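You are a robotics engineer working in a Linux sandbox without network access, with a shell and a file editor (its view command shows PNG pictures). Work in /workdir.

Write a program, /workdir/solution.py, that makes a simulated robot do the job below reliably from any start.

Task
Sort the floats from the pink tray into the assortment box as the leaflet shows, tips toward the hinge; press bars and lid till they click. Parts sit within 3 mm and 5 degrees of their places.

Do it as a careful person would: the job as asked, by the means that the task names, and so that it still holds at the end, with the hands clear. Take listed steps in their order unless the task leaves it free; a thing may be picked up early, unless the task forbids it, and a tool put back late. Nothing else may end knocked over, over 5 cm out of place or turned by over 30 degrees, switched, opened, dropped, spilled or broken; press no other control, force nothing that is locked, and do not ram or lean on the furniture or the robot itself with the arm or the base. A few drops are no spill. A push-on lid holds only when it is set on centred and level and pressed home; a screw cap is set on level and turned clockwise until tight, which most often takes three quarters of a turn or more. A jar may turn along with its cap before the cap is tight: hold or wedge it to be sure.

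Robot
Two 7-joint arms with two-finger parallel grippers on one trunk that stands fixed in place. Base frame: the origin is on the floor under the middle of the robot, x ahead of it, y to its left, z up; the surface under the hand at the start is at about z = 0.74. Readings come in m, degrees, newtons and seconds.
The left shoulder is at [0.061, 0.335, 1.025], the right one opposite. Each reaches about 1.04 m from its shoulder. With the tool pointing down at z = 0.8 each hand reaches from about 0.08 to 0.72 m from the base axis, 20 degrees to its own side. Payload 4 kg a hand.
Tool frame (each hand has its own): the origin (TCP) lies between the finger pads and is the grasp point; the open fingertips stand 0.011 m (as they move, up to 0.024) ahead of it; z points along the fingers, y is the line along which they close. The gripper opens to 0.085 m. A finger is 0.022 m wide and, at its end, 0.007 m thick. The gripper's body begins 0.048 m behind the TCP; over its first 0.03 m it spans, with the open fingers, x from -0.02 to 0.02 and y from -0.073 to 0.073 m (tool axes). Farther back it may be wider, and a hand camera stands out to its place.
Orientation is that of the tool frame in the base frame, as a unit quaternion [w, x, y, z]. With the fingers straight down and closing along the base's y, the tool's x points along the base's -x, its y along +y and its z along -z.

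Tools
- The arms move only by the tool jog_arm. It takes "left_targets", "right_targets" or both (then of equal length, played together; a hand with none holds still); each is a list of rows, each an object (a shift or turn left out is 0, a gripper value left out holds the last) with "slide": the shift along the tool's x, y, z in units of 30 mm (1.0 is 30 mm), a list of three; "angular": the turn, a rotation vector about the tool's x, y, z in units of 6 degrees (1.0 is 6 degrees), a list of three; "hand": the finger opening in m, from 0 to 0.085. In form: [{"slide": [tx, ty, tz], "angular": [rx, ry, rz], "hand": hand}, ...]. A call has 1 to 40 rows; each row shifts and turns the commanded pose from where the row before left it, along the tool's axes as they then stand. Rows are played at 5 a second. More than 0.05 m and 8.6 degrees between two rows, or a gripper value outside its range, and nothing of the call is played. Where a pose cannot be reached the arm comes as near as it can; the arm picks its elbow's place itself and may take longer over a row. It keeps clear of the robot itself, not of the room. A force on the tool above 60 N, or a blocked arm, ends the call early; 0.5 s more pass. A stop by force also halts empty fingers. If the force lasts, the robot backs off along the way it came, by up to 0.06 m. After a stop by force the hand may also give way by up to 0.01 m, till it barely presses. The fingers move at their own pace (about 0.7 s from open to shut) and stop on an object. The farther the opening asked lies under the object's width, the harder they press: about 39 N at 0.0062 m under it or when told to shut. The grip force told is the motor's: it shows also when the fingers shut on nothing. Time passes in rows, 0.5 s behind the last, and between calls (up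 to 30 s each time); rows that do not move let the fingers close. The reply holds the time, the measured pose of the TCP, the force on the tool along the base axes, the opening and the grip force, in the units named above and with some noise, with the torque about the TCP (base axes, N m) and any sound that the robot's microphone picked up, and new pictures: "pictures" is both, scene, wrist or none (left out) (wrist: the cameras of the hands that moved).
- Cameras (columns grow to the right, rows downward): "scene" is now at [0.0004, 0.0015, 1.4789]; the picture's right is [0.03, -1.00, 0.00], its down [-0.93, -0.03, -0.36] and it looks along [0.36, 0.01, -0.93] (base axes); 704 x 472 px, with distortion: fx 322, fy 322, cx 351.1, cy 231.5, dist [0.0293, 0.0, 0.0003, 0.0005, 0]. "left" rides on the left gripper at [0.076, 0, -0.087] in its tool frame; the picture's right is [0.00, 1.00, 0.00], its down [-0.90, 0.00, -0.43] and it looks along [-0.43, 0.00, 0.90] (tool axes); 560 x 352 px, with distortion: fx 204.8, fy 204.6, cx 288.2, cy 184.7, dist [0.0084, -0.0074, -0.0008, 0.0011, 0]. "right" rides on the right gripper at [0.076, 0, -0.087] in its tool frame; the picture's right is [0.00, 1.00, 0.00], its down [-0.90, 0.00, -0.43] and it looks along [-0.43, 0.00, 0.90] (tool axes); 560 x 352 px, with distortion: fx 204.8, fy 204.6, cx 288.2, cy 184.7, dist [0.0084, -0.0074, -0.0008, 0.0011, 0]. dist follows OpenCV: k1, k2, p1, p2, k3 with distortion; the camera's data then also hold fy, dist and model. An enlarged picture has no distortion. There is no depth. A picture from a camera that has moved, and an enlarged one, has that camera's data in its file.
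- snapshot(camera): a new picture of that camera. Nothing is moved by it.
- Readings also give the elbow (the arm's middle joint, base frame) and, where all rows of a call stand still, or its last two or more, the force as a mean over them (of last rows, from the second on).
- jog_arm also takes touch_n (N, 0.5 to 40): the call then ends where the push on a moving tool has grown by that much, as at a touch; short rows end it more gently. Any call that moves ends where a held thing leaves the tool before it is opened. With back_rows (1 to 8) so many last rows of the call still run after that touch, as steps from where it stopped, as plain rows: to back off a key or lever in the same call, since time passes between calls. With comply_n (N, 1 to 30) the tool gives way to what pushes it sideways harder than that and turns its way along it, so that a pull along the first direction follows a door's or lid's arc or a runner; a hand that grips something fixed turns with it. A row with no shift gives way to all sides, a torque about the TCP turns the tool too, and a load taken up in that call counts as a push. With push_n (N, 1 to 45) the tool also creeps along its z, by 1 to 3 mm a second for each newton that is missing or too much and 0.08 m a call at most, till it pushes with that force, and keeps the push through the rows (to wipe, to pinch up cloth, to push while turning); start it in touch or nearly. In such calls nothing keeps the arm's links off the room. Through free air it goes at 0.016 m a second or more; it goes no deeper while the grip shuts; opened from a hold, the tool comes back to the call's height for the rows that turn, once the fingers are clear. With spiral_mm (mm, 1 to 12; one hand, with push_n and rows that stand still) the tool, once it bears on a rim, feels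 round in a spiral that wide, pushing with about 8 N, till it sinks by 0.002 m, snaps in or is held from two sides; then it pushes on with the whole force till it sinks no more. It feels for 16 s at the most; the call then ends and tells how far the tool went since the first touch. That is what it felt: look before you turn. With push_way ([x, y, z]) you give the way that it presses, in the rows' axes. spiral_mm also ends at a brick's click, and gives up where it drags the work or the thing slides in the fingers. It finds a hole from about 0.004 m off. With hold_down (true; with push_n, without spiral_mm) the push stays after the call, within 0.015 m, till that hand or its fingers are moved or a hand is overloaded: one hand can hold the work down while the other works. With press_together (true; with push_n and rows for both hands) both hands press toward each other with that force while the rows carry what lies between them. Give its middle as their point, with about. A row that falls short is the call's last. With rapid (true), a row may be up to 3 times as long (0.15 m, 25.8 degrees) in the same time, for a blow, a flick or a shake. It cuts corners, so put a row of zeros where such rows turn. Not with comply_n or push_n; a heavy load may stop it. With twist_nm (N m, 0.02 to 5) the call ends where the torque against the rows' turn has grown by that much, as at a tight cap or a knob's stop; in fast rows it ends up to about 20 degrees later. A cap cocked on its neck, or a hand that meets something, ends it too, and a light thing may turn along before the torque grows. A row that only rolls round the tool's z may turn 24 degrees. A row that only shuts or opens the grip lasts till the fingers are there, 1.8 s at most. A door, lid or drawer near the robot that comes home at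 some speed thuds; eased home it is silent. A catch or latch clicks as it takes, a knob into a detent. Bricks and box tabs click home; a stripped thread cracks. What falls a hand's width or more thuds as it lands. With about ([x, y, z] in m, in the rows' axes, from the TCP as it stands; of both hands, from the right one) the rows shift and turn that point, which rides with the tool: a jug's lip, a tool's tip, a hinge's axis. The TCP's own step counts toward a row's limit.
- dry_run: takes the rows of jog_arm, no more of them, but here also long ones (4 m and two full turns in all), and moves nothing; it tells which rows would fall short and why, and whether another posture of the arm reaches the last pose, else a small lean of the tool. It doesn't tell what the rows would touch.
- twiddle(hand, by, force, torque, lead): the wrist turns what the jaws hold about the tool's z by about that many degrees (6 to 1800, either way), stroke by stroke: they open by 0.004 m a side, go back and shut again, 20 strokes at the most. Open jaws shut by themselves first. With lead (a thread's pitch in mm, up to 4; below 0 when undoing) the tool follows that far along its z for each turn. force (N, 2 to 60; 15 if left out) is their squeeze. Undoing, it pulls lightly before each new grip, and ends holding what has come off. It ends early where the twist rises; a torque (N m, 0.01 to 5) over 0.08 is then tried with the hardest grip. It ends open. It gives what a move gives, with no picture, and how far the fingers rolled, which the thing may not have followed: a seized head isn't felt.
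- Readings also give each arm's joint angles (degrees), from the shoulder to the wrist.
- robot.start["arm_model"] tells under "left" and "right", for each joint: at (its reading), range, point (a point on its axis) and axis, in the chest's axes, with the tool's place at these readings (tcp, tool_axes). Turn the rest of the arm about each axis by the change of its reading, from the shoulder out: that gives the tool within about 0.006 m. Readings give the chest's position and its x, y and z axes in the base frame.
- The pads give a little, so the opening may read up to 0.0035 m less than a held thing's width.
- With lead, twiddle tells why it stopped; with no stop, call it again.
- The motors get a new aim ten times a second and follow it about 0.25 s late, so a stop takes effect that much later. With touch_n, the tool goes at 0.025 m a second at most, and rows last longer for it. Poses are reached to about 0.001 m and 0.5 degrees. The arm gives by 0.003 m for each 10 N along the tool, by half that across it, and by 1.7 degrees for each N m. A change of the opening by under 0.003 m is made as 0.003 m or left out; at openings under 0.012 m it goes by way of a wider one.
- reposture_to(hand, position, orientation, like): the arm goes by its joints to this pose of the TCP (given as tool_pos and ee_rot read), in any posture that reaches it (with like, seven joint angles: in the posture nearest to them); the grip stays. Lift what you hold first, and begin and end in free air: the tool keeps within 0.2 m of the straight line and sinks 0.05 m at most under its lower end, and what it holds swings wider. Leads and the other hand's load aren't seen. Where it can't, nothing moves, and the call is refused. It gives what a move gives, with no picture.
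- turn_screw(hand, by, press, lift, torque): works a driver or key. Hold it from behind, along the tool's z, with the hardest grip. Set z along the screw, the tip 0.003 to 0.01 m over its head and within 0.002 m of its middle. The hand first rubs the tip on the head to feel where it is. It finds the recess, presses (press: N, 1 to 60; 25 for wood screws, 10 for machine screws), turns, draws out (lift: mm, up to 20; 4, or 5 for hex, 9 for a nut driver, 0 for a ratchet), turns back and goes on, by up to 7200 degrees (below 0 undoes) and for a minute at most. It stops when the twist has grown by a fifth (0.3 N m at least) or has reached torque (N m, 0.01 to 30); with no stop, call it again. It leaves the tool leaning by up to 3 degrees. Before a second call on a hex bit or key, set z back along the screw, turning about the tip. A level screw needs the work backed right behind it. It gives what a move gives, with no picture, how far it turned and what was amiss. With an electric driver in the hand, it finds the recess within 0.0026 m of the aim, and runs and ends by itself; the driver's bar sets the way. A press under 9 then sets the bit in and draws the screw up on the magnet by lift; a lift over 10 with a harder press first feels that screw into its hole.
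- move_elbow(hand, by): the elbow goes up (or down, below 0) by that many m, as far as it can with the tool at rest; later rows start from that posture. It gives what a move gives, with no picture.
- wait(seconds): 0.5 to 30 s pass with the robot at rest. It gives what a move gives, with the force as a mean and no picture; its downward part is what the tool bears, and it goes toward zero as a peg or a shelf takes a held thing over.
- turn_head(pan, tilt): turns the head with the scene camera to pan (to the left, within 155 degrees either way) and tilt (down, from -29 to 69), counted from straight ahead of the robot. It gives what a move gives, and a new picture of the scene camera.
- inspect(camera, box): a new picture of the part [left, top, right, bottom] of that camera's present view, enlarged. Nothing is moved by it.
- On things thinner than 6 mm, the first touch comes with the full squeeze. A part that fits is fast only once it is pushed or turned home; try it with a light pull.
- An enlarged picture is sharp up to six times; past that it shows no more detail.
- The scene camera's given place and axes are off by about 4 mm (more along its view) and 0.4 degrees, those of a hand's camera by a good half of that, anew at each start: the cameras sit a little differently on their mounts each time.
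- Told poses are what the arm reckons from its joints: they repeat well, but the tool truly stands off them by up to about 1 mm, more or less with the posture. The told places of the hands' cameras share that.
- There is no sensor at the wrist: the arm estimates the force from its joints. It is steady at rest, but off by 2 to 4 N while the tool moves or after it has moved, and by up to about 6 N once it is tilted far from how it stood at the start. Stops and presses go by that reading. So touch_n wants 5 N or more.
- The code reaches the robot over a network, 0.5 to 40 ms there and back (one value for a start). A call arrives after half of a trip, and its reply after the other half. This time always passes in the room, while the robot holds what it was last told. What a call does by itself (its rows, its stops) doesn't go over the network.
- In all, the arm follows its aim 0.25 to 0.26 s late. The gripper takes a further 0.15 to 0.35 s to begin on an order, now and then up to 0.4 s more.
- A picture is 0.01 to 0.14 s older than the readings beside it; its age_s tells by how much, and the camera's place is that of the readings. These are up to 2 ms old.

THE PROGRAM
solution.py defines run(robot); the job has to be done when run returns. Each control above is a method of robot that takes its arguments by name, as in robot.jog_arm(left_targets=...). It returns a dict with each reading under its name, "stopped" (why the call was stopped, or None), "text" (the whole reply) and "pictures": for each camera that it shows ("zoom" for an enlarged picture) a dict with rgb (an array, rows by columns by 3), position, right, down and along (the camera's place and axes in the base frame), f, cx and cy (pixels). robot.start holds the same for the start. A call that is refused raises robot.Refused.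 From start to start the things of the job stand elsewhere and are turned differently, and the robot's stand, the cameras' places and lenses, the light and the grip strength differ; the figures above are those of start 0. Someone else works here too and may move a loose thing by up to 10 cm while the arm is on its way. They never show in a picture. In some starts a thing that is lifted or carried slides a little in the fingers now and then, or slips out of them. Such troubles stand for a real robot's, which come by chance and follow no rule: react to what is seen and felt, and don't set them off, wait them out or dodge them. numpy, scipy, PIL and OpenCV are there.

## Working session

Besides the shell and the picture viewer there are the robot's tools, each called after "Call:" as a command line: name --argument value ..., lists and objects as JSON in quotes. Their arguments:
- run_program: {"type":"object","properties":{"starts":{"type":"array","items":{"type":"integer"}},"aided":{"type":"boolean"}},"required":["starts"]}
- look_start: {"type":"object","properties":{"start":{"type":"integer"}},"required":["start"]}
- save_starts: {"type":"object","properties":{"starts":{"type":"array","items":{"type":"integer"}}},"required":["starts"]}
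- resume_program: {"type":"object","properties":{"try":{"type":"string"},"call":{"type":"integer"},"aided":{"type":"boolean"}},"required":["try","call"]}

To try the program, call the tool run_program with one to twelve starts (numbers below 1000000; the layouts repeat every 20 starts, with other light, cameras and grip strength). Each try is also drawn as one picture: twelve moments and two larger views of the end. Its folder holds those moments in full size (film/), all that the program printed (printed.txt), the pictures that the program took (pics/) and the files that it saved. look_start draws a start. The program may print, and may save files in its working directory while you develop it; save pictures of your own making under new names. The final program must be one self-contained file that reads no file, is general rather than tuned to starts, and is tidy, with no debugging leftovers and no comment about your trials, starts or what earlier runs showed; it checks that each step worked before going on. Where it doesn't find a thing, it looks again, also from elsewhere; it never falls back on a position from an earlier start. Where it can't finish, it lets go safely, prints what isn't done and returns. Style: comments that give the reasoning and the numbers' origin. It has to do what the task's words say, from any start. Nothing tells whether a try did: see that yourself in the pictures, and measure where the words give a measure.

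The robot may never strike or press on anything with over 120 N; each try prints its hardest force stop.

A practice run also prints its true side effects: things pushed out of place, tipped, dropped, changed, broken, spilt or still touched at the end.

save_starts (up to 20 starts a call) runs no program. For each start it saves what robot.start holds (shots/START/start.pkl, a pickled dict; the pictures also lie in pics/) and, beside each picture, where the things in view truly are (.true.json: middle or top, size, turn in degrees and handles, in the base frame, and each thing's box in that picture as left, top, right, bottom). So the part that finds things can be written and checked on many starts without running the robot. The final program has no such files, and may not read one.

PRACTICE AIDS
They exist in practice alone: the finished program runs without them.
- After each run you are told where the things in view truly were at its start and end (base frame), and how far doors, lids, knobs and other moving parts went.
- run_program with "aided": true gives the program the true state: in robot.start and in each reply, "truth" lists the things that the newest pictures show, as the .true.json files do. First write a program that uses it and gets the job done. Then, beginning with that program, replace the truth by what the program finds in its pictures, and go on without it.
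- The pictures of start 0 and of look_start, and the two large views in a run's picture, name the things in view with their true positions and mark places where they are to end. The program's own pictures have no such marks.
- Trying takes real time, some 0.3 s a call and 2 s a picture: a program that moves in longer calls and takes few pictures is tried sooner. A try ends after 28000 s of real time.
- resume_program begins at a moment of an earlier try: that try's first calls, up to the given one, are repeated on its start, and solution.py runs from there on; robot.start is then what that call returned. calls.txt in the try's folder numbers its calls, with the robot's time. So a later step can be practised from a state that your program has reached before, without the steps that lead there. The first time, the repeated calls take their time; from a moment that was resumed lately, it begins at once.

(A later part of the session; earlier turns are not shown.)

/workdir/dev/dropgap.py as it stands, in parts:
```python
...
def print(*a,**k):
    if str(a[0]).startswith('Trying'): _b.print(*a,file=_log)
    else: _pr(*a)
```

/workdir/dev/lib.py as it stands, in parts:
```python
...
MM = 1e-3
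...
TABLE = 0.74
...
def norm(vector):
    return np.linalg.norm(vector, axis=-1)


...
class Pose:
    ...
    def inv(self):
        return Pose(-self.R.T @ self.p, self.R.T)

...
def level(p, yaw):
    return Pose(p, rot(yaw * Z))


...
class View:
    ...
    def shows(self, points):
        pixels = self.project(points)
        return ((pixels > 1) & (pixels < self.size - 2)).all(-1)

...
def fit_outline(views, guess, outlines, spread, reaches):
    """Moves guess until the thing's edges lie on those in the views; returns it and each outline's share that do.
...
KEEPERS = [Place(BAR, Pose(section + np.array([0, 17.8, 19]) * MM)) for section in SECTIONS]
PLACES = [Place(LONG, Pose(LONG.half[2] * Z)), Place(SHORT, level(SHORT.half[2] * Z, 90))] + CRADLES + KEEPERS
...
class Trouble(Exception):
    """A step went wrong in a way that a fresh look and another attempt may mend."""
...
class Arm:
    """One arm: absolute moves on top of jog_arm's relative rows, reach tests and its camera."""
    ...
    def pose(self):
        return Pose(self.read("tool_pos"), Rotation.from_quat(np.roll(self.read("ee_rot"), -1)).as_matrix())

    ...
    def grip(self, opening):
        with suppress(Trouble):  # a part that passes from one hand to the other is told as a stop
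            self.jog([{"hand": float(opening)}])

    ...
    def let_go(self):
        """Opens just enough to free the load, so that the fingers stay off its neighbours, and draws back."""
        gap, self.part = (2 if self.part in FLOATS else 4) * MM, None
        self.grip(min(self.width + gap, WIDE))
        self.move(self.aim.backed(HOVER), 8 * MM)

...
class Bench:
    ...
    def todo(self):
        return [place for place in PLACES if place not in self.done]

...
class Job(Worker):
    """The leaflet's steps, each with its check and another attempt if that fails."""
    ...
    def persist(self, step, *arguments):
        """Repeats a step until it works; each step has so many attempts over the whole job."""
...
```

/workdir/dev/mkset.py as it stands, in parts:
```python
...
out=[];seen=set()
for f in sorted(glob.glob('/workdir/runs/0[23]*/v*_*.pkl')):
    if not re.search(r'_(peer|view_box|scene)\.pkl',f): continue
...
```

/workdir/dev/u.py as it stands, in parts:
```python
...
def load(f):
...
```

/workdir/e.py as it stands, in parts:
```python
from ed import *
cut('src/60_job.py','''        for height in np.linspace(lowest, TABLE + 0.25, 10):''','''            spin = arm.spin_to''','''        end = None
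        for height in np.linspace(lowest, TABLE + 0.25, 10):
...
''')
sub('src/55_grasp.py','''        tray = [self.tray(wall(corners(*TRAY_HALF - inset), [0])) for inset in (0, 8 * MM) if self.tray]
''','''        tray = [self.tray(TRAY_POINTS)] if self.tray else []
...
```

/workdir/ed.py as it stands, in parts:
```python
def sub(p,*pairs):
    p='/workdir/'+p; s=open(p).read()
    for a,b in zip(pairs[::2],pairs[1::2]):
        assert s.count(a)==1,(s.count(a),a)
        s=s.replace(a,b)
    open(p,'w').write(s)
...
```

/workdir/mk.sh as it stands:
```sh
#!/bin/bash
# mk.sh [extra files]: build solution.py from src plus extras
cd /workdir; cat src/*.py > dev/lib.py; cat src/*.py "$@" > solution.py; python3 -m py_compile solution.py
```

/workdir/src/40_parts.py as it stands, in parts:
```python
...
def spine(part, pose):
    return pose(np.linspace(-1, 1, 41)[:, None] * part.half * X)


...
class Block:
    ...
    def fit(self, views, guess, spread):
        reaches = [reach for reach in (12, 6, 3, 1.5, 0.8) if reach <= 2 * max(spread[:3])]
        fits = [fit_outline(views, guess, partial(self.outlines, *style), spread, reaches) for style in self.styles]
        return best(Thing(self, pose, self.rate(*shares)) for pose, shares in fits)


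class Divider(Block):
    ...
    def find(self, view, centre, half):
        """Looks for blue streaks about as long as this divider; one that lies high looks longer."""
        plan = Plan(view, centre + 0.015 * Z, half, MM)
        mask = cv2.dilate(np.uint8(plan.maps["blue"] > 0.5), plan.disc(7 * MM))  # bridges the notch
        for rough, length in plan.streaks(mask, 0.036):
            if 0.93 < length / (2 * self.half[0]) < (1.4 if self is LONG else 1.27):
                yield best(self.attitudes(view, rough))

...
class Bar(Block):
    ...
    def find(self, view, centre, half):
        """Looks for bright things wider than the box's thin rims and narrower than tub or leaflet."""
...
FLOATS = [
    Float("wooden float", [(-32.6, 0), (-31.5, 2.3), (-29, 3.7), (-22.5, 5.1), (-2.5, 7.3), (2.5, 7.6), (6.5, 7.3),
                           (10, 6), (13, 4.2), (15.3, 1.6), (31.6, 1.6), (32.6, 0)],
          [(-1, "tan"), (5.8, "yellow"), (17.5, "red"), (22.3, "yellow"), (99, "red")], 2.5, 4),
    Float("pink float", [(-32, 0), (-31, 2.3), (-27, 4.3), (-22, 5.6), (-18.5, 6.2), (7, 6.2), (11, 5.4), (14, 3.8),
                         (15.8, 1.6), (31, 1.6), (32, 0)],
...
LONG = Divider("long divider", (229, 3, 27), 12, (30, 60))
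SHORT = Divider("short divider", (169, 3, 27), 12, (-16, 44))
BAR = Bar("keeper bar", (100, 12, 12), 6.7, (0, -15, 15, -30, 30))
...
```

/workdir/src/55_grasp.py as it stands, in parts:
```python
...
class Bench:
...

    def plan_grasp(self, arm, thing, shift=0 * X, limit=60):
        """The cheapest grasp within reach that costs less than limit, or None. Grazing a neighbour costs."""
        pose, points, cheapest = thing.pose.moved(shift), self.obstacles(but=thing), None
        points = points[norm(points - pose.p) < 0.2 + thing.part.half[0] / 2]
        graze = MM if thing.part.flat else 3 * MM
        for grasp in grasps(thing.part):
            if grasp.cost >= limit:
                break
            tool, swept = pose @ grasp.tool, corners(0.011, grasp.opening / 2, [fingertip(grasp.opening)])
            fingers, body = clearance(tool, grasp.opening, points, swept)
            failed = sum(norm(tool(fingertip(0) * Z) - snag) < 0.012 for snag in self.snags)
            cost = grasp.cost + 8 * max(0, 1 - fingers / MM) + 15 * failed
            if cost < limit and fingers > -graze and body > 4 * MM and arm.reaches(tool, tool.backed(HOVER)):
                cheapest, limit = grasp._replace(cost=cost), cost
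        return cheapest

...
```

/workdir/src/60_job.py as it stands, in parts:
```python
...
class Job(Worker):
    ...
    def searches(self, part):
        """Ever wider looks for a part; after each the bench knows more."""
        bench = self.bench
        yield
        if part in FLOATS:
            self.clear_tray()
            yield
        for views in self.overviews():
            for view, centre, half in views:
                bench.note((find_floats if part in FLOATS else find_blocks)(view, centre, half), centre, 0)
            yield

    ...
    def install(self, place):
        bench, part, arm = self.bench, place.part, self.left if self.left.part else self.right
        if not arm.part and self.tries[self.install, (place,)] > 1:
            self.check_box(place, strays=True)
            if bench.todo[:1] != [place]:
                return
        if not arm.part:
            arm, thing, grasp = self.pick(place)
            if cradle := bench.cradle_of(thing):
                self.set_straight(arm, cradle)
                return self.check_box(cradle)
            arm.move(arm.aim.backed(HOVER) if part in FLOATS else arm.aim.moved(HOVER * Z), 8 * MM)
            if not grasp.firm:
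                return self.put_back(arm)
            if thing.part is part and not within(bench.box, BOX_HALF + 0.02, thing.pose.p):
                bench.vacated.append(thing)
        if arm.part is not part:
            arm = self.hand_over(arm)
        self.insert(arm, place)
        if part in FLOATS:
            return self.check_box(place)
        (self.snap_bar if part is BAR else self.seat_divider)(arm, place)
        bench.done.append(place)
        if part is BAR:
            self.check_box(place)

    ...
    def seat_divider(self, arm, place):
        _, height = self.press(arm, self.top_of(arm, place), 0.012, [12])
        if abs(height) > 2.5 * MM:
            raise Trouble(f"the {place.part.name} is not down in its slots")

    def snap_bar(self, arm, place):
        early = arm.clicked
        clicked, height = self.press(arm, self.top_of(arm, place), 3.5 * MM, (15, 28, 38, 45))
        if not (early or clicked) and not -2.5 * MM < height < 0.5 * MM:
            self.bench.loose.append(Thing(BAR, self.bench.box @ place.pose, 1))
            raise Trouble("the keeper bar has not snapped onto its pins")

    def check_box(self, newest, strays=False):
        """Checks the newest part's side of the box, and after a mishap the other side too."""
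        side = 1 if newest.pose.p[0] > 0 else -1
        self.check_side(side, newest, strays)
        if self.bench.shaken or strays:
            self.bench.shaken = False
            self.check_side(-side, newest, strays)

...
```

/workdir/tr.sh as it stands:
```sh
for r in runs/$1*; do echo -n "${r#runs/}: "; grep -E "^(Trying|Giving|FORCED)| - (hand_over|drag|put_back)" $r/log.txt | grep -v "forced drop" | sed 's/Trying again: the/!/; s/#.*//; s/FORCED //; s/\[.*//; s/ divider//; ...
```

View /workdir/pics/a.png

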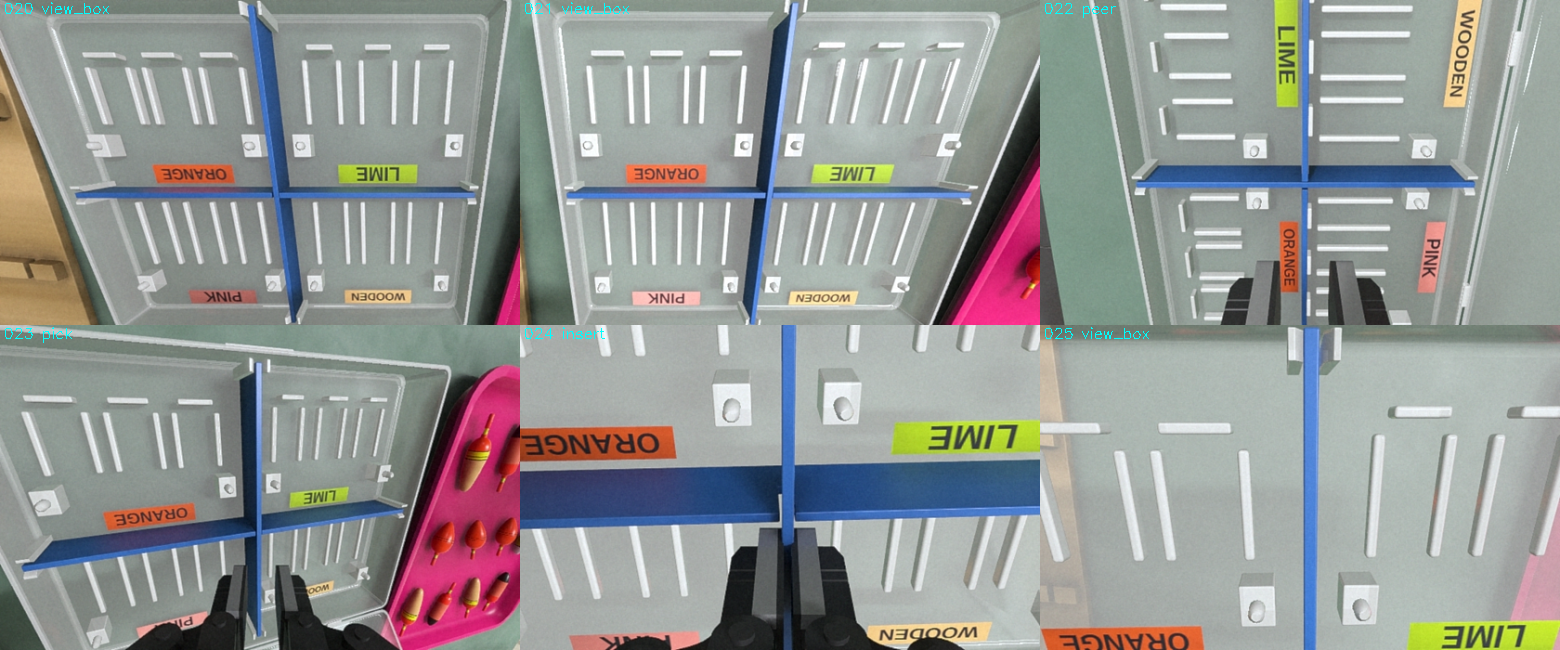

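```bash
cd /workdir && python3 - <<'E'
from ed import *
sub('src/40_parts.py','''        fits = [fit_outline(views, guess, partial(self.outlines, *style), spread, reaches) for style in self.styles]
''','''        leans = abs(guess.R[2, 1]) > 0.2 and not self.flat  # which its narrow top alone would not bear out
        fits = [fit_outline(views, guess, partial(self.outlines, measure, whole), spread, reaches)
                for measure, whole in self.styles if whole or not leans]
''')
sub('src/55_grasp.py','''    def plan_grasp(self''','''    def slotted(self, thing, place):
        """Whether a divider has dropped right into its place; beside its slots it would be 5 mm off."""
        ends = (self.box @ place.pose).inv()(spine(thing.part, thing.pose)[[0, -1]])
        return thing.part in (LONG, SHORT) and norm(np.abs(ends) - thing.part.half * X).max() < 3 * MM

    def plan_grasp(self''')
sub('src/60_job.py','''                return self.check_box(cradle)
''','''                return self.check_box(cradle)
            if bench.slotted(thing, place):
                arm.let_go()
                return self.seat_divider(arm, place)
''',
'''        if part in FLOATS:
            return self.check_box(place)
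        (self.snap_bar if part is BAR else self.seat_divider)(arm, place)
        bench.done.append(place)
        if part is BAR:
            self.check_box(place)
''','''        if part in (LONG, SHORT):
            return self.seat_divider(arm, place)
        if part is BAR:
            self.snap_bar(arm, place)
        self.check_box(place)
''',
'''is not down in its slots")
''','''is not down in its slots")
        self.bench.done.append(place)
''',
'''has not snapped onto its pins")
''','''has not snapped onto its pins")
        self.bench.done.append(place)
''')
E
./mk.sh; cd dev; sed -i 's/runs\/0\[23\]\*/runs\/0[234]*/' mkset.py; python3 mkset.py;  python3 evd.py peer 1 | cut -c1-90
cat > t5.py <<'E'
# upright dividers (rack, slots): does a leaning fit ever win?
from u import *
from multiprocessing import Pool
fs=[]
for run in sorted(glob.glob('/workdir/runs/0[34]*')):
    for f in sorted(glob.glob(run+'/v*_peer.pkl'))[:4]+sorted(glob.glob(run+'/v*_scene.pkl'))[2:3]: fs.append(f)
def one(f):
    v=load(f); out=[]
    for q in v.truth or []:
        if 'divider' in q['name'] and q.get('tilt',0)<10:
            c=np.array(q['centre']); part=LONG if 'long' in q['name'] else SHORT
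            if not v.shows(spine(part,level(c,q['yaw']))).all(): continue
            for t in part.find(v,np.array([*c[:2],TABLE]),(.17,.17)):
                if norm((t.pose.p-c)[:2])<.025: out.append((f[14:],part.name,round(t.score,2),round(np.degrees(np.arcsin(t.pose.R[2,1]))),t.part.flat))
    return out
with Pool(2) as p: R=sum(p.map(one,fs),[])
print(len(R)); [print(r) for r in R if (abs(r[3])>5 or r[4]) and r[2]>.38]
E
timeout 500 python3 t5.py
```

```text
439 Counter({'peer': 232, 'view_box': 110, 'scene': 97}) 154
peer 222 bad 28 other>.5 0 median err 1.3 time 0.3
   027_start0/v036_peer long  z756 0.97 [-1.  2.  6.] * [-3. -2. -0.] 0.00
   027_start0/v053_peer long  z756 1.00 [0. 2. 5.] * [-2. -2. -0.] 0.00
   027_start11/v044_peer long  z758 0.98 [2. 1. 5.] * [ 5.  1. -0.] 0.00
   027_start11/v052_peer long  z758 1.00 [1. 2. 8.] * [-1.  3.  0.] 0.00
   027_start11/v068_peer long  z741 0.60 [ 7. -3.  6.]   [51. -3.  1.] 0.00
   027_start11/v071_peer long  z741 0.57 [ 5. -5.  3.]   [49. -1.  0.] 0.00
   028_start0/v020_peer long  z772 0.98 [-1.  8. -1.]   [-0. -0. -0.] 0.00
   028_start17/v015_peer long  z778 0.72 [-10.  -1.   1.]   [-0. -0. -0.] 0.00
   028_start17/v067_peer short z771 0.84 [  2.  -2. -10.] * [ 5.  5. -0.] 0.00
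   038_start215/v012_peer long  z772 0.94 [-7.  0. -1.]   [-0. -0. -0.] 0.00
   039_start201/v026_peer short z753 None 0.00
   039_start201/v028_peer short z753 0.61 [-2. -4. -3.]   [20.  2. -0.] 0.00
   039_start201/v034_peer short z753 0.85 [-10.   8. -27.] * [23.  3. -1.] 0.00
   039_start201/v035_peer short z753 None 0.00
   039_start203/v022_peer long  z788 0.80 [-2.  1. -6.]   [-0. -1. -0.] 0.00
   039_start211/v028_peer long  z746 0.73 [-1.  1.  6.] * [ 4.  1. -0.] 0.00
   041_start204/v019_peer short z750 0.49 [ 4. -0.  2.]   [-35.  -9.  -3.] 0.00
   041_start208/v015_peer long  z749 0.66 [  5.  -5. -10.]   [-7. -3. -0.] 0.00
   041_start208/v022_peer long  z749 0.66 [  3.  -5. -10.]   [-8. -2. -0.] 0.00
   042_start201/v023_peer short z753 0.52 [ 6. 12. 20.]   [ 0.  0. -0.] 0.00
   042_start201/v030_peer short z753 0.58 [ 3. 11. 19.]   [-0. -0. -0.] 0.00
   042_start201/v050_peer short z752 0.84 [ -1.   6. -13.] * [12.  1. -0.] 0.00
   042_start207/v036_peer long  z1001 None 0.00
   042_start207/v037_peer long  z1001 None 0.00
   042_start207/v038_peer long  z999 None 0.00
   042_start207/v039_peer long  z768 None 0.00
   042_start212/v020_peer short z741 0.86 [ 0. -5. -3.] * [-25.   2.   0.] 0.00
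   042_start217/v024_peer short z784 0.89 [ 6.  1. -1.]   [-0.  0.  0.] 0.00
414
('039_start211/v028_peer.pkl', 'short divider', np.float64(0.84), -33, True)
('042_start207/v012_peer.pkl', 'short divider', np.float64(0.74), -10, True)
```

```bash
cd /workdir && cat > dev/dropslot.py <<'E'


def _w(self):
    for arm in self.arms:
        self.persist(self.calibrate, arm)
    self.persist(self.find_box)
    self.persist(self.view_box, self.left)
    while len(self.bench.done) < 2:
        self.persist(self.install, self.bench.todo[0])
Job.work=_w
PLACES[:]=PLACES[:2]+KEEPERS[:1]
_follow=Arm.follow; _st={}
def _fo(self,poses,opening=None,**o):
    names=[_sys._getframe(k).f_code.co_name for k in (1,2,3)]
    if not _st: _st['r']=np.random.default_rng(int(self.robot.start['pictures']['scene']['rgb'].sum())+3)
    r=_st['r']; stage={('move','insert'):0,('feel','insert'):1,('feel','feel_down'):2}.get(tuple(names[:2]))
    if self.part and stage is not None and names[2]!='put_back':
        if _st.setdefault(self.part.name,r.choice([0,0,1,2]))==stage:
            _st[self.part.name]=-1; n=int(r.uniform(0,.6)*len(poses))*(stage>0)
            if n: _follow(self,poses[:n],**o)
            part,self.part=self.part,None; self.grip(r.choice([.005,.012]))
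            print('FORCED DROP',part.name,stage,_J[0].bench.box.inv()(self.pose.p)/MM)
            raise Trouble('forced drop')
    return _follow(self,poses,opening,**o)
Arm.follow=_fo
_pr=print
def print(*a,**k):
    if str(a[0]).startswith('Trying'): _b.print(*a,file=_log)
    else: _pr(*a)
E
./mk.sh dev/hook.py dev/dropslot.py
```

```text
(no output)
```

Call:
run_program --starts '[207,202,206,209,210,214,215,219]' --aided true

```text
start 207: the program ran to its end; ended at 164 s after 92 calls; force stops 0; side effects: none; picture: runs/043_start207/film.png
truly, at the start (base frame, m): assortment box middle [0.502, 0.029, 0.757], turned -84.0 degrees; big wooden float middle [0.623, 0.232, 0.751], turned -7.0 degrees; big wooden float middle [0.623, 0.343, 0.751], turned 13.0 degrees; big wooden float middle [0.451, 0.232, 0.751], turned -169.0 degrees; big pink float middle [0.623, 0.288, 0.75], turned 170.0 degrees; big pink float middle [0.623, 0.397, 0.75], turned -7.0 degrees; big pink float middle [0.451, 0.288, 0.75], turned 7.0 degrees; big lime float middle [0.538, 0.397, 0.751], turned 177.0 degrees; big lime float middle [0.452, 0.342, 0.751], turned 178.0 degrees; big lime float middle [0.45, 0.398, 0.751], turned -16.0 degrees; big orange float middle [0.535, 0.343, 0.753], turned -3.0 degrees; big orange float middle [0.535, 0.233, 0.753], turned -13.0 degrees; big orange float middle [0.535, 0.287, 0.753], turned 14.0 degrees; long divider middle [0.522, -0.145, 0.761], turned 0.0 degrees; short divider middle [0.522, -0.185, 0.761], turned 0.0 degrees; keeper bar middle [0.671, -0.33, 0.746], turned 94.0 degrees
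truly, at the end (base frame, m): assortment box middle [0.502, 0.029, 0.757], turned -84.0 degrees; big wooden float middle [0.623, 0.232, 0.751], turned -7.0 degrees; big wooden float middle [0.623, 0.343, 0.751], turned 13.0 degrees; big wooden float middle [0.451, 0.232, 0.751], turned -169.0 degrees; big pink float middle [0.623, 0.288, 0.75], turned 170.0 degrees; big pink float middle [0.623, 0.397, 0.75], turned -7.0 degrees; big pink float middle [0.451, 0.288, 0.75], turned 7.0 degrees; big lime float middle [0.538, 0.397, 0.751], turned 177.0 degrees; big lime float middle [0.452, 0.342, 0.751], turned 178.0 degrees; big lime float middle [0.45, 0.398, 0.751], turned -16.0 degrees; big orange float middle [0.535, 0.343, 0.753], turned -3.0 degrees; big orange float middle [0.535, 0.233, 0.753], turned -13.0 degrees; big orange float middle [0.535, 0.287, 0.753], turned 14.0 degrees; long divider middle [0.503, 0.03, 0.756], turned 96.0 degrees; short divider middle [0.503, 0.03, 0.756], turned 6.0 degrees; keeper bar middle [0.671, -0.33, 0.746], turned 94.0 degrees
Not done: keeper bar, lid

start 202: the program ran to its end; ended at 179 s after 94 calls; force stops 0; side effects: none; picture: runs/043_start202/film.png
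truly, at the start (base frame, m): assortment box middle [0.472, 0.11, 0.757], turned 9.0 degrees; big wooden float middle [0.573, 0.283, 0.751], turned -7.0 degrees; big wooden float middle [0.573, 0.393, 0.751], turned 13.0 degrees; big wooden float middle [0.4, 0.283, 0.751], turned -169.0 degrees; big pink float middle [0.573, 0.338, 0.75], turned 170.0 degrees; big pink float middle [0.573, 0.448, 0.75], turned -7.0 degrees; big pink float middle [0.401, 0.338, 0.75], turned 7.0 degrees; big lime float middle [0.487, 0.448, 0.751], turned 177.0 degrees; big lime float middle [0.402, 0.393, 0.751], turned 178.0 degrees; big lime float middle [0.4, 0.448, 0.751], turned -16.0 degrees; big orange float middle [0.485, 0.393, 0.753], turned -3.0 degrees; big orange float middle [0.485, 0.283, 0.753], turned -13.0 degrees; big orange float middle [0.485, 0.337, 0.753], turned 14.0 degrees; long divider middle [0.472, -0.095, 0.761], turned 0.0 degrees; short divider middle [0.472, -0.135, 0.761], turned 0.0 degrees; keeper bar middle [0.418, -0.394, 0.746], turned 83.0 degrees
truly, at the end (base frame, m): assortment box middle [0.472, 0.11, 0.757], turned 9.0 degrees; big wooden float middle [0.573, 0.283, 0.751], turned -7.0 degrees; big wooden float middle [0.573, 0.393, 0.751], turned 13.0 degrees; big wooden float middle [0.4, 0.283, 0.751], turned -169.0 degrees; big pink float middle [0.573, 0.338, 0.75], turned 170.0 degrees; big pink float middle [0.573, 0.448, 0.75], turned -7.0 degrees; big pink float middle [0.401, 0.338, 0.75], turned 7.0 degrees; big lime float middle [0.487, 0.448, 0.751], turned 177.0 degrees; big lime float middle [0.402, 0.393, 0.751], turned 178.0 degrees; big lime float middle [0.4, 0.448, 0.751], turned -16.0 degrees; big orange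 float middle [0.485, 0.393, 0.753], turned -3.0 degrees; big orange float middle [0.485, 0.283, 0.753], turned -13.0 degrees; big orange float middle [0.485, 0.337, 0.753], turned 14.0 degrees; long divider middle [0.472, 0.111, 0.756], turned 9.0 degrees; short divider middle [0.472, 0.111, 0.756], turned 99.0 degrees; keeper bar middle [0.418, -0.394, 0.746], turned 83.0 degrees
Not done: keeper bar, lid

start 206: the program ran to its end; ended at 380 s after 199 calls; force stops 0; side effects: none; picture: runs/043_start206/film.png
truly, at the start (base frame, m): assortment box middle [0.439, 0.011, 0.757], turned -7.0 degrees; big wooden float middle [0.517, 0.226, 0.751], turned -12.0 degrees; big wooden float middle [0.527, 0.336, 0.751], turned 7.0 degrees; big wooden float middle [0.344, 0.243, 0.751], turned -175.0 degrees; big pink float middle [0.521, 0.281, 0.75], turned 165.0 degrees; big pink float middle [0.532, 0.39, 0.75], turned -12.0 degrees; big pink float middle [0.351, 0.298, 0.75], turned 1.0 degrees; big lime float middle [0.447, 0.399, 0.751], turned 172.0 degrees; big lime float middle [0.356, 0.352, 0.751], turned 172.0 degrees; big lime float middle [0.36, 0.407, 0.751], turned -21.0 degrees; big orange float middle [0.439, 0.344, 0.753], turned -9.0 degrees; big orange float middle [0.429, 0.235, 0.753], turned -19.0 degrees; big orange float middle [0.452, 0.282, 0.753], turned -48.0 degrees; long divider middle [0.422, -0.145, 0.761], turned 0.0 degrees; short divider middle [0.422, -0.185, 0.761], turned 0.0 degrees; keeper bar middle [0.519, -0.433, 0.746], turned -32.0 degrees
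truly, at the end (base frame, m): assortment box middle [0.432, 0.027, 0.757], turned -14.0 degrees; big wooden float middle [0.517, 0.226, 0.751], turned -12.0 degrees; big wooden float middle [0.527, 0.336, 0.751], turned 7.0 degrees; big wooden float middle [0.344, 0.243, 0.751], turned -175.0 degrees; big pink float middle [0.521, 0.281, 0.75], turned 165.0 degrees; big pink float middle [0.532, 0.39, 0.75], turned -12.0 degrees; big pink float middle [0.351, 0.298, 0.75], turned 1.0 degrees; big lime float middle [0.447, 0.399, 0.751], turned 172.0 degrees; big lime float middle [0.356, 0.352, 0.751], turned 172.0 degrees; big lime float middle [0.36, 0.407, 0.751], turned -21.0 degrees; big orange float middle [0.439, 0.344, 0.753], turned -9.0 degrees; big orange float middle [0.429, 0.235, 0.753], turned -19.0 degrees; big orange float middle [0.452, 0.282, 0.753], turned -48.0 degrees; long divider middle [0.433, 0.027, 0.756], turned 166.0 degrees; short divider middle [0.432, 0.027, 0.756], turned 76.0 degrees; keeper bar middle [0.519, -0.433, 0.746], turned -32.0 degrees
Not done: keeper bar, lid

start 209: the program ran to its end; ended at 161 s after 94 calls; force stops 0; side effects: none; picture: runs/043_start209/film.png
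truly, at the start (base frame, m): assortment box middle [0.477, 0.037, 0.757], turned -87.0 degrees; big wooden float middle [0.614, 0.231, 0.751], turned -8.0 degrees; big wooden float middle [0.616, 0.341, 0.751], turned 12.0 degrees; big wooden float middle [0.441, 0.234, 0.751], turned -170.0 degrees; big pink float middle [0.614, 0.286, 0.75], turned 169.0 degrees; big pink float middle [0.617, 0.396, 0.75], turned -8.0 degrees; big pink float middle [0.443, 0.289, 0.75], turned 6.0 degrees; big lime float middle [0.531, 0.398, 0.751], turned 176.0 degrees; big lime float middle [0.444, 0.344, 0.751], turned 177.0 degrees; big lime float middle [0.444, 0.399, 0.751], turned -17.0 degrees; big orange float middle [0.528, 0.343, 0.753], turned -4.0 degrees; big orange float middle [0.526, 0.233, 0.753], turned -14.0 degrees; big orange float middle [0.527, 0.287, 0.753], turned 13.0 degrees; long divider middle [0.521, -0.14, 0.761], turned 0.0 degrees; short divider middle [0.521, -0.18, 0.761], turned 0.0 degrees; keeper bar middle [0.493, -0.371, 0.746], turned 108.0 degrees
truly, at the end (base frame, m): assortment box middle [0.477, 0.037, 0.757], turned -87.0 degrees; big wooden float middle [0.614, 0.231, 0.751], turned -8.0 degrees; big wooden float middle [0.616, 0.341, 0.751], turned 12.0 degrees; big wooden float middle [0.441, 0.234, 0.751], turned -170.0 degrees; big pink float middle [0.614, 0.286, 0.75], turned 169.0 degrees; big pink float middle [0.617, 0.396, 0.75], turned -8.0 degrees; big pink float middle [0.443, 0.289, 0.75], turned 6.0 degrees; big lime float middle [0.531, 0.398, 0.751], turned 176.0 degrees; big lime float middle [0.444, 0.344, 0.751], turned 177.0 degrees; big lime float middle [0.444, 0.399, 0.751], turned -17.0 degrees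; big orange float middle [0.528, 0.343, 0.753], turned -4.0 degrees; big orange float middle [0.526, 0.233, 0.753], turned -14.0 degrees; big orange float middle [0.527, 0.287, 0.753], turned 13.0 degrees; long divider middle [0.478, 0.037, 0.756], turned -87.0 degrees; short divider middle [0.478, 0.037, 0.756], turned 3.0 degrees; keeper bar middle [0.493, -0.371, 0.746], turned 108.0 degrees
Not done: keeper bar, lid

start 210: the program ran to its end; ended at 178 s after 97 calls; force stops 0; side effects: none; picture: runs/043_start210/film.png
truly, at the start (base frame, m): assortment box middle [0.456, 0.007, 0.757], turned -5.0 degrees; big wooden float middle [0.558, 0.181, 0.751], turned -9.0 degrees; big wooden float middle [0.562, 0.291, 0.751], turned 10.0 degrees; big wooden float middle [0.385, 0.187, 0.751], turned -171.0 degrees; big pink float middle [0.559, 0.236, 0.75], turned 168.0 degrees; big pink float middle [0.564, 0.346, 0.75], turned -9.0 degrees; big pink float middle [0.388, 0.243, 0.75], turned 5.0 degrees; big lime float middle [0.478, 0.349, 0.751], turned 175.0 degrees; big lime float middle [0.39, 0.297, 0.751], turned 176.0 degrees; big lime float middle [0.391, 0.353, 0.751], turned -18.0 degrees; big orange float middle [0.474, 0.294, 0.753], turned -5.0 degrees; big orange float middle [0.47, 0.185, 0.753], turned -15.0 degrees; big orange float middle [0.472, 0.239, 0.753], turned 12.0 degrees; long divider middle [0.472, -0.195, 0.761], turned 0.0 degrees; short divider middle [0.472, -0.235, 0.761], turned 0.0 degrees; keeper bar middle [0.462, -0.49, 0.746], turned 170.0 degrees
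truly, at the end (base frame, m): assortment box middle [0.455, 0.007, 0.757], turned -5.0 degrees; big wooden float middle [0.558, 0.181, 0.751], turned -9.0 degrees; big wooden float middle [0.562, 0.291, 0.751], turned 10.0 degrees; big wooden float middle [0.385, 0.187, 0.751], turned -171.0 degrees; big pink float middle [0.559, 0.236, 0.75], turned 168.0 degrees; big pink float middle [0.564, 0.346, 0.75], turned -9.0 degrees; big pink float middle [0.388, 0.243, 0.75], turned 5.0 degrees; big lime float middle [0.478, 0.349, 0.751], turned 175.0 degrees; big lime float middle [0.39, 0.297, 0.751], turned 176.0 degrees; big lime float middle [0.391, 0.353, 0.751], turned -18.0 degrees; big orange float middle [0.474, 0.294, 0.753], turned -5.0 degrees; big orange float middle [0.47, 0.185, 0.753], turned -15.0 degrees; big orange float middle [0.472, 0.239, 0.753], turned 12.0 degrees; long divider middle [0.455, 0.008, 0.756], turned -5.0 degrees; short divider middle [0.455, 0.008, 0.756], turned 85.0 degrees; keeper bar middle [0.462, -0.49, 0.746], turned 170.0 degrees
Not done: keeper bar, lid

start 214: the program ran to its end; ended at 180 s after 107 calls; force stops 0; side effects: none; picture: runs/043_start214/film.png
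truly, at the start (base frame, m): assortment box middle [0.331, 0.045, 0.757], turned -89.0 degrees; big wooden float middle [0.473, 0.232, 0.751], turned -7.0 degrees; big wooden float middle [0.473, 0.343, 0.751], turned 13.0 degrees; big wooden float middle [0.301, 0.232, 0.751], turned -169.0 degrees; big pink float middle [0.473, 0.288, 0.75], turned 170.0 degrees; big pink float middle [0.473, 0.397, 0.75], turned -7.0 degrees; big pink float middle [0.301, 0.288, 0.75], turned 7.0 degrees; big lime float middle [0.388, 0.397, 0.751], turned 177.0 degrees; big lime float middle [0.302, 0.342, 0.751], turned 178.0 degrees; big lime float middle [0.3, 0.398, 0.751], turned -16.0 degrees; big orange float middle [0.385, 0.343, 0.753], turned -3.0 degrees; big orange float middle [0.385, 0.233, 0.753], turned -13.0 degrees; big orange float middle [0.385, 0.287, 0.753], turned 14.0 degrees; long divider middle [0.372, -0.145, 0.761], turned 0.0 degrees; short divider middle [0.372, -0.185, 0.761], turned 0.0 degrees; keeper bar middle [0.261, -0.353, 0.746], turned 161.0 degrees
truly, at the end (base frame, m): assortment box middle [0.332, 0.046, 0.757], turned -89.0 degrees; big wooden float middle [0.473, 0.232, 0.751], turned -7.0 degrees; big wooden float middle [0.473, 0.343, 0.751], turned 13.0 degrees; big wooden float middle [0.301, 0.232, 0.751], turned -169.0 degrees; big pink float middle [0.473, 0.288, 0.75], turned 170.0 degrees; big pink float middle [0.473, 0.397, 0.75], turned -7.0 degrees; big pink float middle [0.301, 0.288, 0.75], turned 7.0 degrees; big lime float middle [0.388, 0.397, 0.751], turned 177.0 degrees; big lime float middle [0.302, 0.342, 0.751], turned 178.0 degrees; big lime float middle [0.3, 0.398, 0.751], turned -16.0 degrees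; big orange float middle [0.385, 0.343, 0.753], turned -3.0 degrees; big orange float middle [0.385, 0.233, 0.753], turned -13.0 degrees; big orange float middle [0.385, 0.287, 0.753], turned 14.0 degrees; long divider middle [0.332, 0.046, 0.756], turned 91.0 degrees; short divider middle [0.332, 0.046, 0.756], turned 1.0 degrees; keeper bar middle [0.261, -0.353, 0.746], turned 161.0 degrees
Not done: keeper bar, lid

start 215: the program ran to its end; ended at 176 s after 98 calls; force stops 0; side effects: none; picture: runs/043_start215/film.png
truly, at the start (base frame, m): assortment box middle [0.536, -0.012, 0.757], turned -17.0 degrees; big wooden float middle [0.623, 0.183, 0.751], turned -7.0 degrees; big wooden float middle [0.623, 0.293, 0.751], turned 13.0 degrees; big wooden float middle [0.45, 0.183, 0.751], turned -169.0 degrees; big pink float middle [0.623, 0.238, 0.75], turned 170.0 degrees; big pink float middle [0.623, 0.348, 0.75], turned -7.0 degrees; big pink float middle [0.451, 0.238, 0.75], turned 7.0 degrees; big lime float middle [0.538, 0.348, 0.751], turned 177.0 degrees; big lime float middle [0.452, 0.293, 0.751], turned 178.0 degrees; big lime float middle [0.45, 0.348, 0.751], turned -16.0 degrees; big orange float middle [0.503, 0.286, 0.753], turned 85.0 degrees; big orange float middle [0.535, 0.183, 0.753], turned -13.0 degrees; big orange float middle [0.535, 0.237, 0.753], turned 14.0 degrees; long divider middle [0.522, -0.195, 0.761], turned 0.0 degrees; short divider middle [0.522, -0.235, 0.761], turned 0.0 degrees; keeper bar middle [0.529, -0.392, 0.75], turned -161.0 degrees
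truly, at the end (base frame, m): assortment box middle [0.536, -0.013, 0.757], turned -17.0 degrees; big wooden float middle [0.623, 0.183, 0.751], turned -7.0 degrees; big wooden float middle [0.623, 0.293, 0.751], turned 13.0 degrees; big wooden float middle [0.45, 0.183, 0.751], turned -169.0 degrees; big pink float middle [0.623, 0.238, 0.75], turned 170.0 degrees; big pink float middle [0.623, 0.348, 0.75], turned -7.0 degrees; big pink float middle [0.451, 0.238, 0.75], turned 7.0 degrees; big lime float middle [0.538, 0.348, 0.751], turned 177.0 degrees; big lime float middle [0.452, 0.293, 0.751], turned 178.0 degrees; big lime float middle [0.45, 0.348, 0.751], turned -16.0 degrees; big orange float middle [0.503, 0.286, 0.753], turned 85.0 degrees; big orange float middle [0.535, 0.183, 0.753], turned -13.0 degrees; big orange float middle [0.535, 0.237, 0.753], turned 14.0 degrees; long divider middle [0.536, -0.013, 0.756], turned 163.0 degrees; short divider middle [0.536, -0.012, 0.756], turned 73.0 degrees; keeper bar middle [0.528, -0.392, 0.75], turned -161.0 degrees
Not done: keeper bar, lid

start 219: the program ran to its end; ended at 237 s after 130 calls; force stops 0; side effects: none; picture: runs/043_start219/film.png
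truly, at the start (base frame, m): assortment box middle [0.468, 0.029, 0.757], turned 17.0 degrees; big wooden float middle [0.573, 0.232, 0.751], turned -7.0 degrees; big wooden float middle [0.573, 0.343, 0.751], turned 13.0 degrees; big wooden float middle [0.401, 0.232, 0.751], turned -169.0 degrees; big pink float middle [0.573, 0.288, 0.75], turned 170.0 degrees; big pink float middle [0.573, 0.397, 0.75], turned -7.0 degrees; big pink float middle [0.401, 0.288, 0.75], turned 7.0 degrees; big lime float middle [0.488, 0.397, 0.751], turned 177.0 degrees; big lime float middle [0.402, 0.342, 0.751], turned 178.0 degrees; big lime float middle [0.4, 0.398, 0.751], turned -16.0 degrees; big orange float middle [0.499, 0.342, 0.753], turned -122.0 degrees; big orange float middle [0.485, 0.233, 0.753], turned -13.0 degrees; big orange float middle [0.485, 0.287, 0.753], turned 14.0 degrees; long divider middle [0.476, -0.138, 0.761], turned -3.0 degrees; short divider middle [0.475, -0.178, 0.761], turned -3.0 degrees; keeper bar middle [0.41, -0.21, 0.754], turned -6.0 degrees
truly, at the end (base frame, m): assortment box middle [0.47, 0.029, 0.757], turned 16.0 degrees; big wooden float middle [0.573, 0.232, 0.751], turned -7.0 degrees; big wooden float middle [0.573, 0.343, 0.751], turned 13.0 degrees; big wooden float middle [0.401, 0.232, 0.751], turned -169.0 degrees; big pink float middle [0.573, 0.288, 0.75], turned 170.0 degrees; big pink float middle [0.573, 0.397, 0.75], turned -7.0 degrees; big pink float middle [0.401, 0.288, 0.75], turned 7.0 degrees; big lime float middle [0.488, 0.397, 0.751], turned 177.0 degrees; big lime float middle [0.402, 0.342, 0.751], turned 178.0 degrees; big lime float middle [0.4, 0.398, 0.751], turned -16.0 degrees;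 big orange float middle [0.499, 0.342, 0.753], turned -122.0 degrees; big orange float middle [0.485, 0.233, 0.753], turned -13.0 degrees; big orange float middle [0.485, 0.287, 0.753], turned 14.0 degrees; long divider middle [0.469, 0.03, 0.756], turned -164.0 degrees; short divider middle [0.469, 0.03, 0.756], turned -74.0 degrees; keeper bar middle [0.41, -0.21, 0.754], turned -6.0 degrees
Not done: keeper bar, lid
```

```bash
cd /workdir && bash tr.sh 043 2>&1 | tail -40; tail -60 runs/043_start206/log.txt
```

```text
043_start202: DROP long 1 ;DROP short 1 ;
043_start206: DROP long 0 ; - hand_over ;DROP short 2 ; - drag ;!re was no room to take the short.;! short is no longer where it was.; - hand_over ;
043_start207: DROP long 0 ;DROP short 2 ;
043_start209: DROP long 2 ;DROP short 0 ;
043_start210: DROP long 0 ;DROP short 0 ;
043_start214: DROP long 0 ;DROP short 1 ;
043_start215: DROP long 0 ;DROP short 2 ;
043_start219: DROP long 1 ;! long has slipped.;DROP short 0 ;
   jog#146 r 1  t276 [509.9  -4.7 794.4] y71 w27.2 g20 F [0.1 1.  0.9] j [31 50 -9 27]  
   jog#147 r 1  t277 [509.8  -4.9 794.4] y71 w27.2 g20 F [0.2 1.  1.3] j [31 50 -9 27]  
   jog#148 r 5  t279 [508.8  -4.6 829. ] y71 w27.2 g20 F [-0.2  0.4 -2.4] j [31 47 -9 28]  
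 - hand_over  #148 real 326
  view v040_measure_load
  load (-36.9 0.2 22.6|-0.5 -179.7 -0.0) change (-0.8 0.2 -0.6|-0.0 0.5 0.3)
   jog#150 r 40  t287 [ 442.8 -216.7  864.4] y180 w27.2 g21 F [-2.1 -0.4 -2.6] j [  -1   37   20 -114]  
   jog#151 r 2  t288 [ 443.  -216.3  864.8] y180 w27.2 g20 F [-2.2 -0.4 -2.8] j [  -1   37   20 -114]  
   elbow [-53.4, 15.6, -26.9, 87.5, 7.0, 78.7, 146.1] [0.4004, 0.5503, 1.0598] 289.5
   jog#153 l 40  t298 [482.9 -56.4 924.4] y148 w22.8 g0 F [ 1.4  0.1 -2.9] j [  20   33   -6 -127]  
   jog#154 l 8  t300 [ 495.1 -147.3  904.2] y180 w22.8 g0 F [ 2.5  1.6 -2.4] j [  28   41   -3 -160]  
   jog#155 l 2  t301 [ 495.  -147.3  904.2] y180 w22.8 g0 F [ 2.5  1.5 -2.4] j [  28   41   -3 -160]  
   jog#156 l 2  t302 [ 495.9 -146.   903.3] y180 w22.8 g0 F [ 1.7  0.7 -2.4] j [  28   41   -3 -160]  
   jog#157 l 13 {'touch_n': 6} t305 [ 495.5 -181.1  868.5] y180 w22.8 g0 F [ 1.8  0.7 -2.9] j [  30   47   -5 -159]  
   jog#158 l 1  t306 [ 495.4 -181.1  868.3] y180 w2.7 g39 F [ 2.   0.6 -2.7] j [  30   47   -4 -159]  
   jog#159 l 1  t307 [ 495.5 -181.2  868.4] y180 w2.7 g38 F [ 2.   0.6 -2.7] j [  30   47   -4 -159]  
   jog#160 r 1  t308 [ 443.  -216.2  864.7] y180 w31.3 g0 F [-1.1 -1.4 -2.6] j [  -1   37   20 -114]  
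   jog#161 r 5  t310 [ 442.8 -241.3  889.1] y180 w31.3 g0 F [-1.3 -0.7 -2.6] j [  -3   35   22 -117]  
   jog#162 r 2  t311 [ 442.7 -241.3  889.1] y180 w31.3 g0 F [-1.2 -0.8 -2.6] j [  -3   35   22 -117]  
   jog#163 r 2  t312 [ 443.3 -240.2  890.6] y180 w31.3 g0 F [-0.6 -0.5 -3.1] j [  -3   35   22 -117]  
   jog#164 r 40  t320 [ 407.5 -504.8 1033.9] y75 w31.3 g0 F [ 1.5 -0.3 -1.5] j [-37  14  -7 106]  
   jog#165 r 9  t323 [ 401.3 -551.6 1058.4] y120 w31.3 g0 F [-0.9 -0.4 -1.4] j [-42  14 -12 150]  
   jog#166 r 2  t324 [ 401.3 -551.5 1058.5] y120 w31.3 g0 F [-0.9 -0.4 -1.4] j [-42  14 -12 150]  
   jog#167 r 2  t324 [ 399.9 -549.5 1059.9] y120 w31.3 g0 F [ 0.4  0.1 -0.2] j [-42  14 -12 150]  
   jog#168 l 40  t333 [448.5 -30.  871.3] y-82 w2.7 g39 F [ 1.7 -0.6  0.2] j [ 12  41 -40  24]  
   jog#169 l 17  t337 [430.4  27.8 872.2] y180 w2.7 g39 F [0.5 0.6 0.6] j [  5  48 -60 102]  
 - insert  1 short divider #169 real 395
   elbow [26.4, 35.1, -19.5, 94.4, 13.9, 52.8, 129.2] [0.4305, 0.0276, 0.8722] 339.1
   jog#171 l 13  t342 [433.9  42.2 828.4] y-104 w2.7 g38 F [-0.6 -0.5  0.5] j [38 36  1 68]  
  view v041_insert
  fit_box box (430.9 28.5 742.8|0.0 0.0 -13.7) 3.94 err [ -0.1   1.5 -14.2] 0
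  view v042_measure_load
  load (14.7 0.1 26.7|-0.2 -179.6 -0.0) change (0.5 0.1 -0.3|-0.0 0.6 0.1)
   jog#174 l 1  t343 [435.2  42.2 828.6] y-104 w2.7 g38 F [ 0.4 -1.   0.2] j [38 36  1 67]  
   jog#175 l 3 {'touch_n': 6} t344 [434.7  42.  817.4] y-104 w2.7 g39 F [ 0.3 -0.4  0.6] j [38 37  1 67]  
   jog#176 l 2  t345 [434.5  42.2 817.7] y-104 w2.7 g38 F [-0.1 -0.1  0.7] j [38 37  1 67]  
   jog#177 l 24 {'touch_n': 6} t349 [434.4  42.  796.5] y-104 w2.7 g39 F [-0.7 -0.7  1.2] j [38 39  1 67] stopped in row 18 (left hand): touch 
   jog#178 l 3  t350 [434.2  42.4 799.1] y-104 w2.7 g39 F [0.1 0.3 0.9] j [38 39  1 67]  
   jog#179 l 2  t351 [434.2  42.4 799. ] y-104 w2.7 g39 F [0.  0.2 0.9] j [38 39  1 67]  
   jog#180 l 2  t352 [434.2  42.4 799. ] y-104 w2.7 g39 F [0.  0.3 1. ] j [38 39  1 67]  
   jog#181 l 11 {'touch_n': 6} t354 [434.3  41.8 796.7] y-104 w2.7 g38 F [-0.2 -0.7  1.6] j [38 40  1 67] stopped in row 6 (left hand): touch 
   jog#182 l 3  t355 [434.8  42.9 799.2] y-104 w2.7 g39 F [-0.7 -0.2  0. ] j [38 39  1 67]  
   jog#183 l 2  t356 [434.8  42.9 799.2] y-104 w2.7 g39 F [-0.7 -0.1  0. ] j [38 39  1 67]  
   jog#184 l 2  t357 [435.3  42.  798.9] y-104 w2.7 g38 F [-1.5 -1.   0.3] j [38 39  1 67]  
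   jog#185 l 12 {'touch_n': 6} t360 [435.4  41.9 783.7] y-104 w2.7 g38 F [ 0.4 -0.6  2.6] j [37 41  0 67]  
   jog#186 l 1  t361 [435.1  42.1 782.6] y-104 w6.8 g0 F [-0.4  0.5 -0.6] j [37 41  0 67]  
   jog#187 l 5  t362 [435.8  42.4 817.2] y-104 w6.8 g0 F [-0.9 -1.2  0.5] j [37 37  0 67]  
   jog#188 l 2  t363 [435.8  42.5 816.9] y-104 w6.8 g0 F [-0.8 -1.2  0.6] j [37 38  0 67]  
   jog#189 l 2  t364 [434.6  42.4 819.1] y-104 w6.8 g0 F [-0.4 -0.3 -0.7] j [37 37  0 66]  
   jog#190 l 3  t365 [430.1  28.4 820.9] y-104 w0.0 g35 F [ 0.4 -0.2  1.2] j [39 38  0 65]  
   jog#191 l 17 {'touch_n': 6} t369 [430.3  28.4 793.6] y-104 w0.0 g34 F [ 0.6 -0.6  1.1] j [39 40  0 65] stopped in row 17 (left hand): touch 
   jog#192 l 6 {'push_n': 12} t371 [430.8  28.  793.3] y-104 w0.0 g35 F [-2.7  0.7 12.4] j [39 40  0 65]  
   jog#193 l 6  t373 [430.3  27.7 817.8] y-104 w0.0 g36 F [ 0.1 -0.3  0.7] j [39 38  0 64]  
   jog#194 l 2  t374 [429.9  29.2 823.3] y-104 w0.0 g35 F [-0.9 -0.3 -0.8] j [38 37  0 64]  
  press False -0.5
   jog#195 l 3  t375 [430.2  29.1 892.2] y-104 w0.0 g36 F [ 0.5 -0.2  0.2] j [38 31  0 64]  
   jog#196 l 16  t378 [ 401.1  551.3 1058.2] y-120 w0.0 g35 F [-0.4 -0.9  0.3] j [-22  13  14 157]  
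   jog#197 l 2  t379 [ 401.1  551.1 1058.2] y-120 w0.0 g35 F [-0.4 -0.8  0.3] j [-22  13  14 157]  
   jog#198 l 2  t380 [ 399.9  550.1 1060.4] y-120 w0.0 g35 F [ 1.3 -1.3  0.4] j [-22  13  14 157]  
Not done: keeper bar, lid
```

```bash
cd /workdir && cat mk.sh && wc -l src/*.py && awk 'length>120' src/*.py
```

```text
#!/bin/bash
# mk.sh [extra files]: build solution.py from src plus extras
cd /workdir; cat src/*.py > dev/lib.py; cat src/*.py "$@" > solution.py; python3 -m py_compile solution.py
   97 src/10_geometry.py
   62 src/20_view.py
  135 src/30_fit.py
   85 src/35_colour.py
  258 src/40_parts.py
   94 src/45_box.py
  242 src/50_arm.py
  237 src/55_grasp.py
  631 src/60_job.py
 1841 total
```

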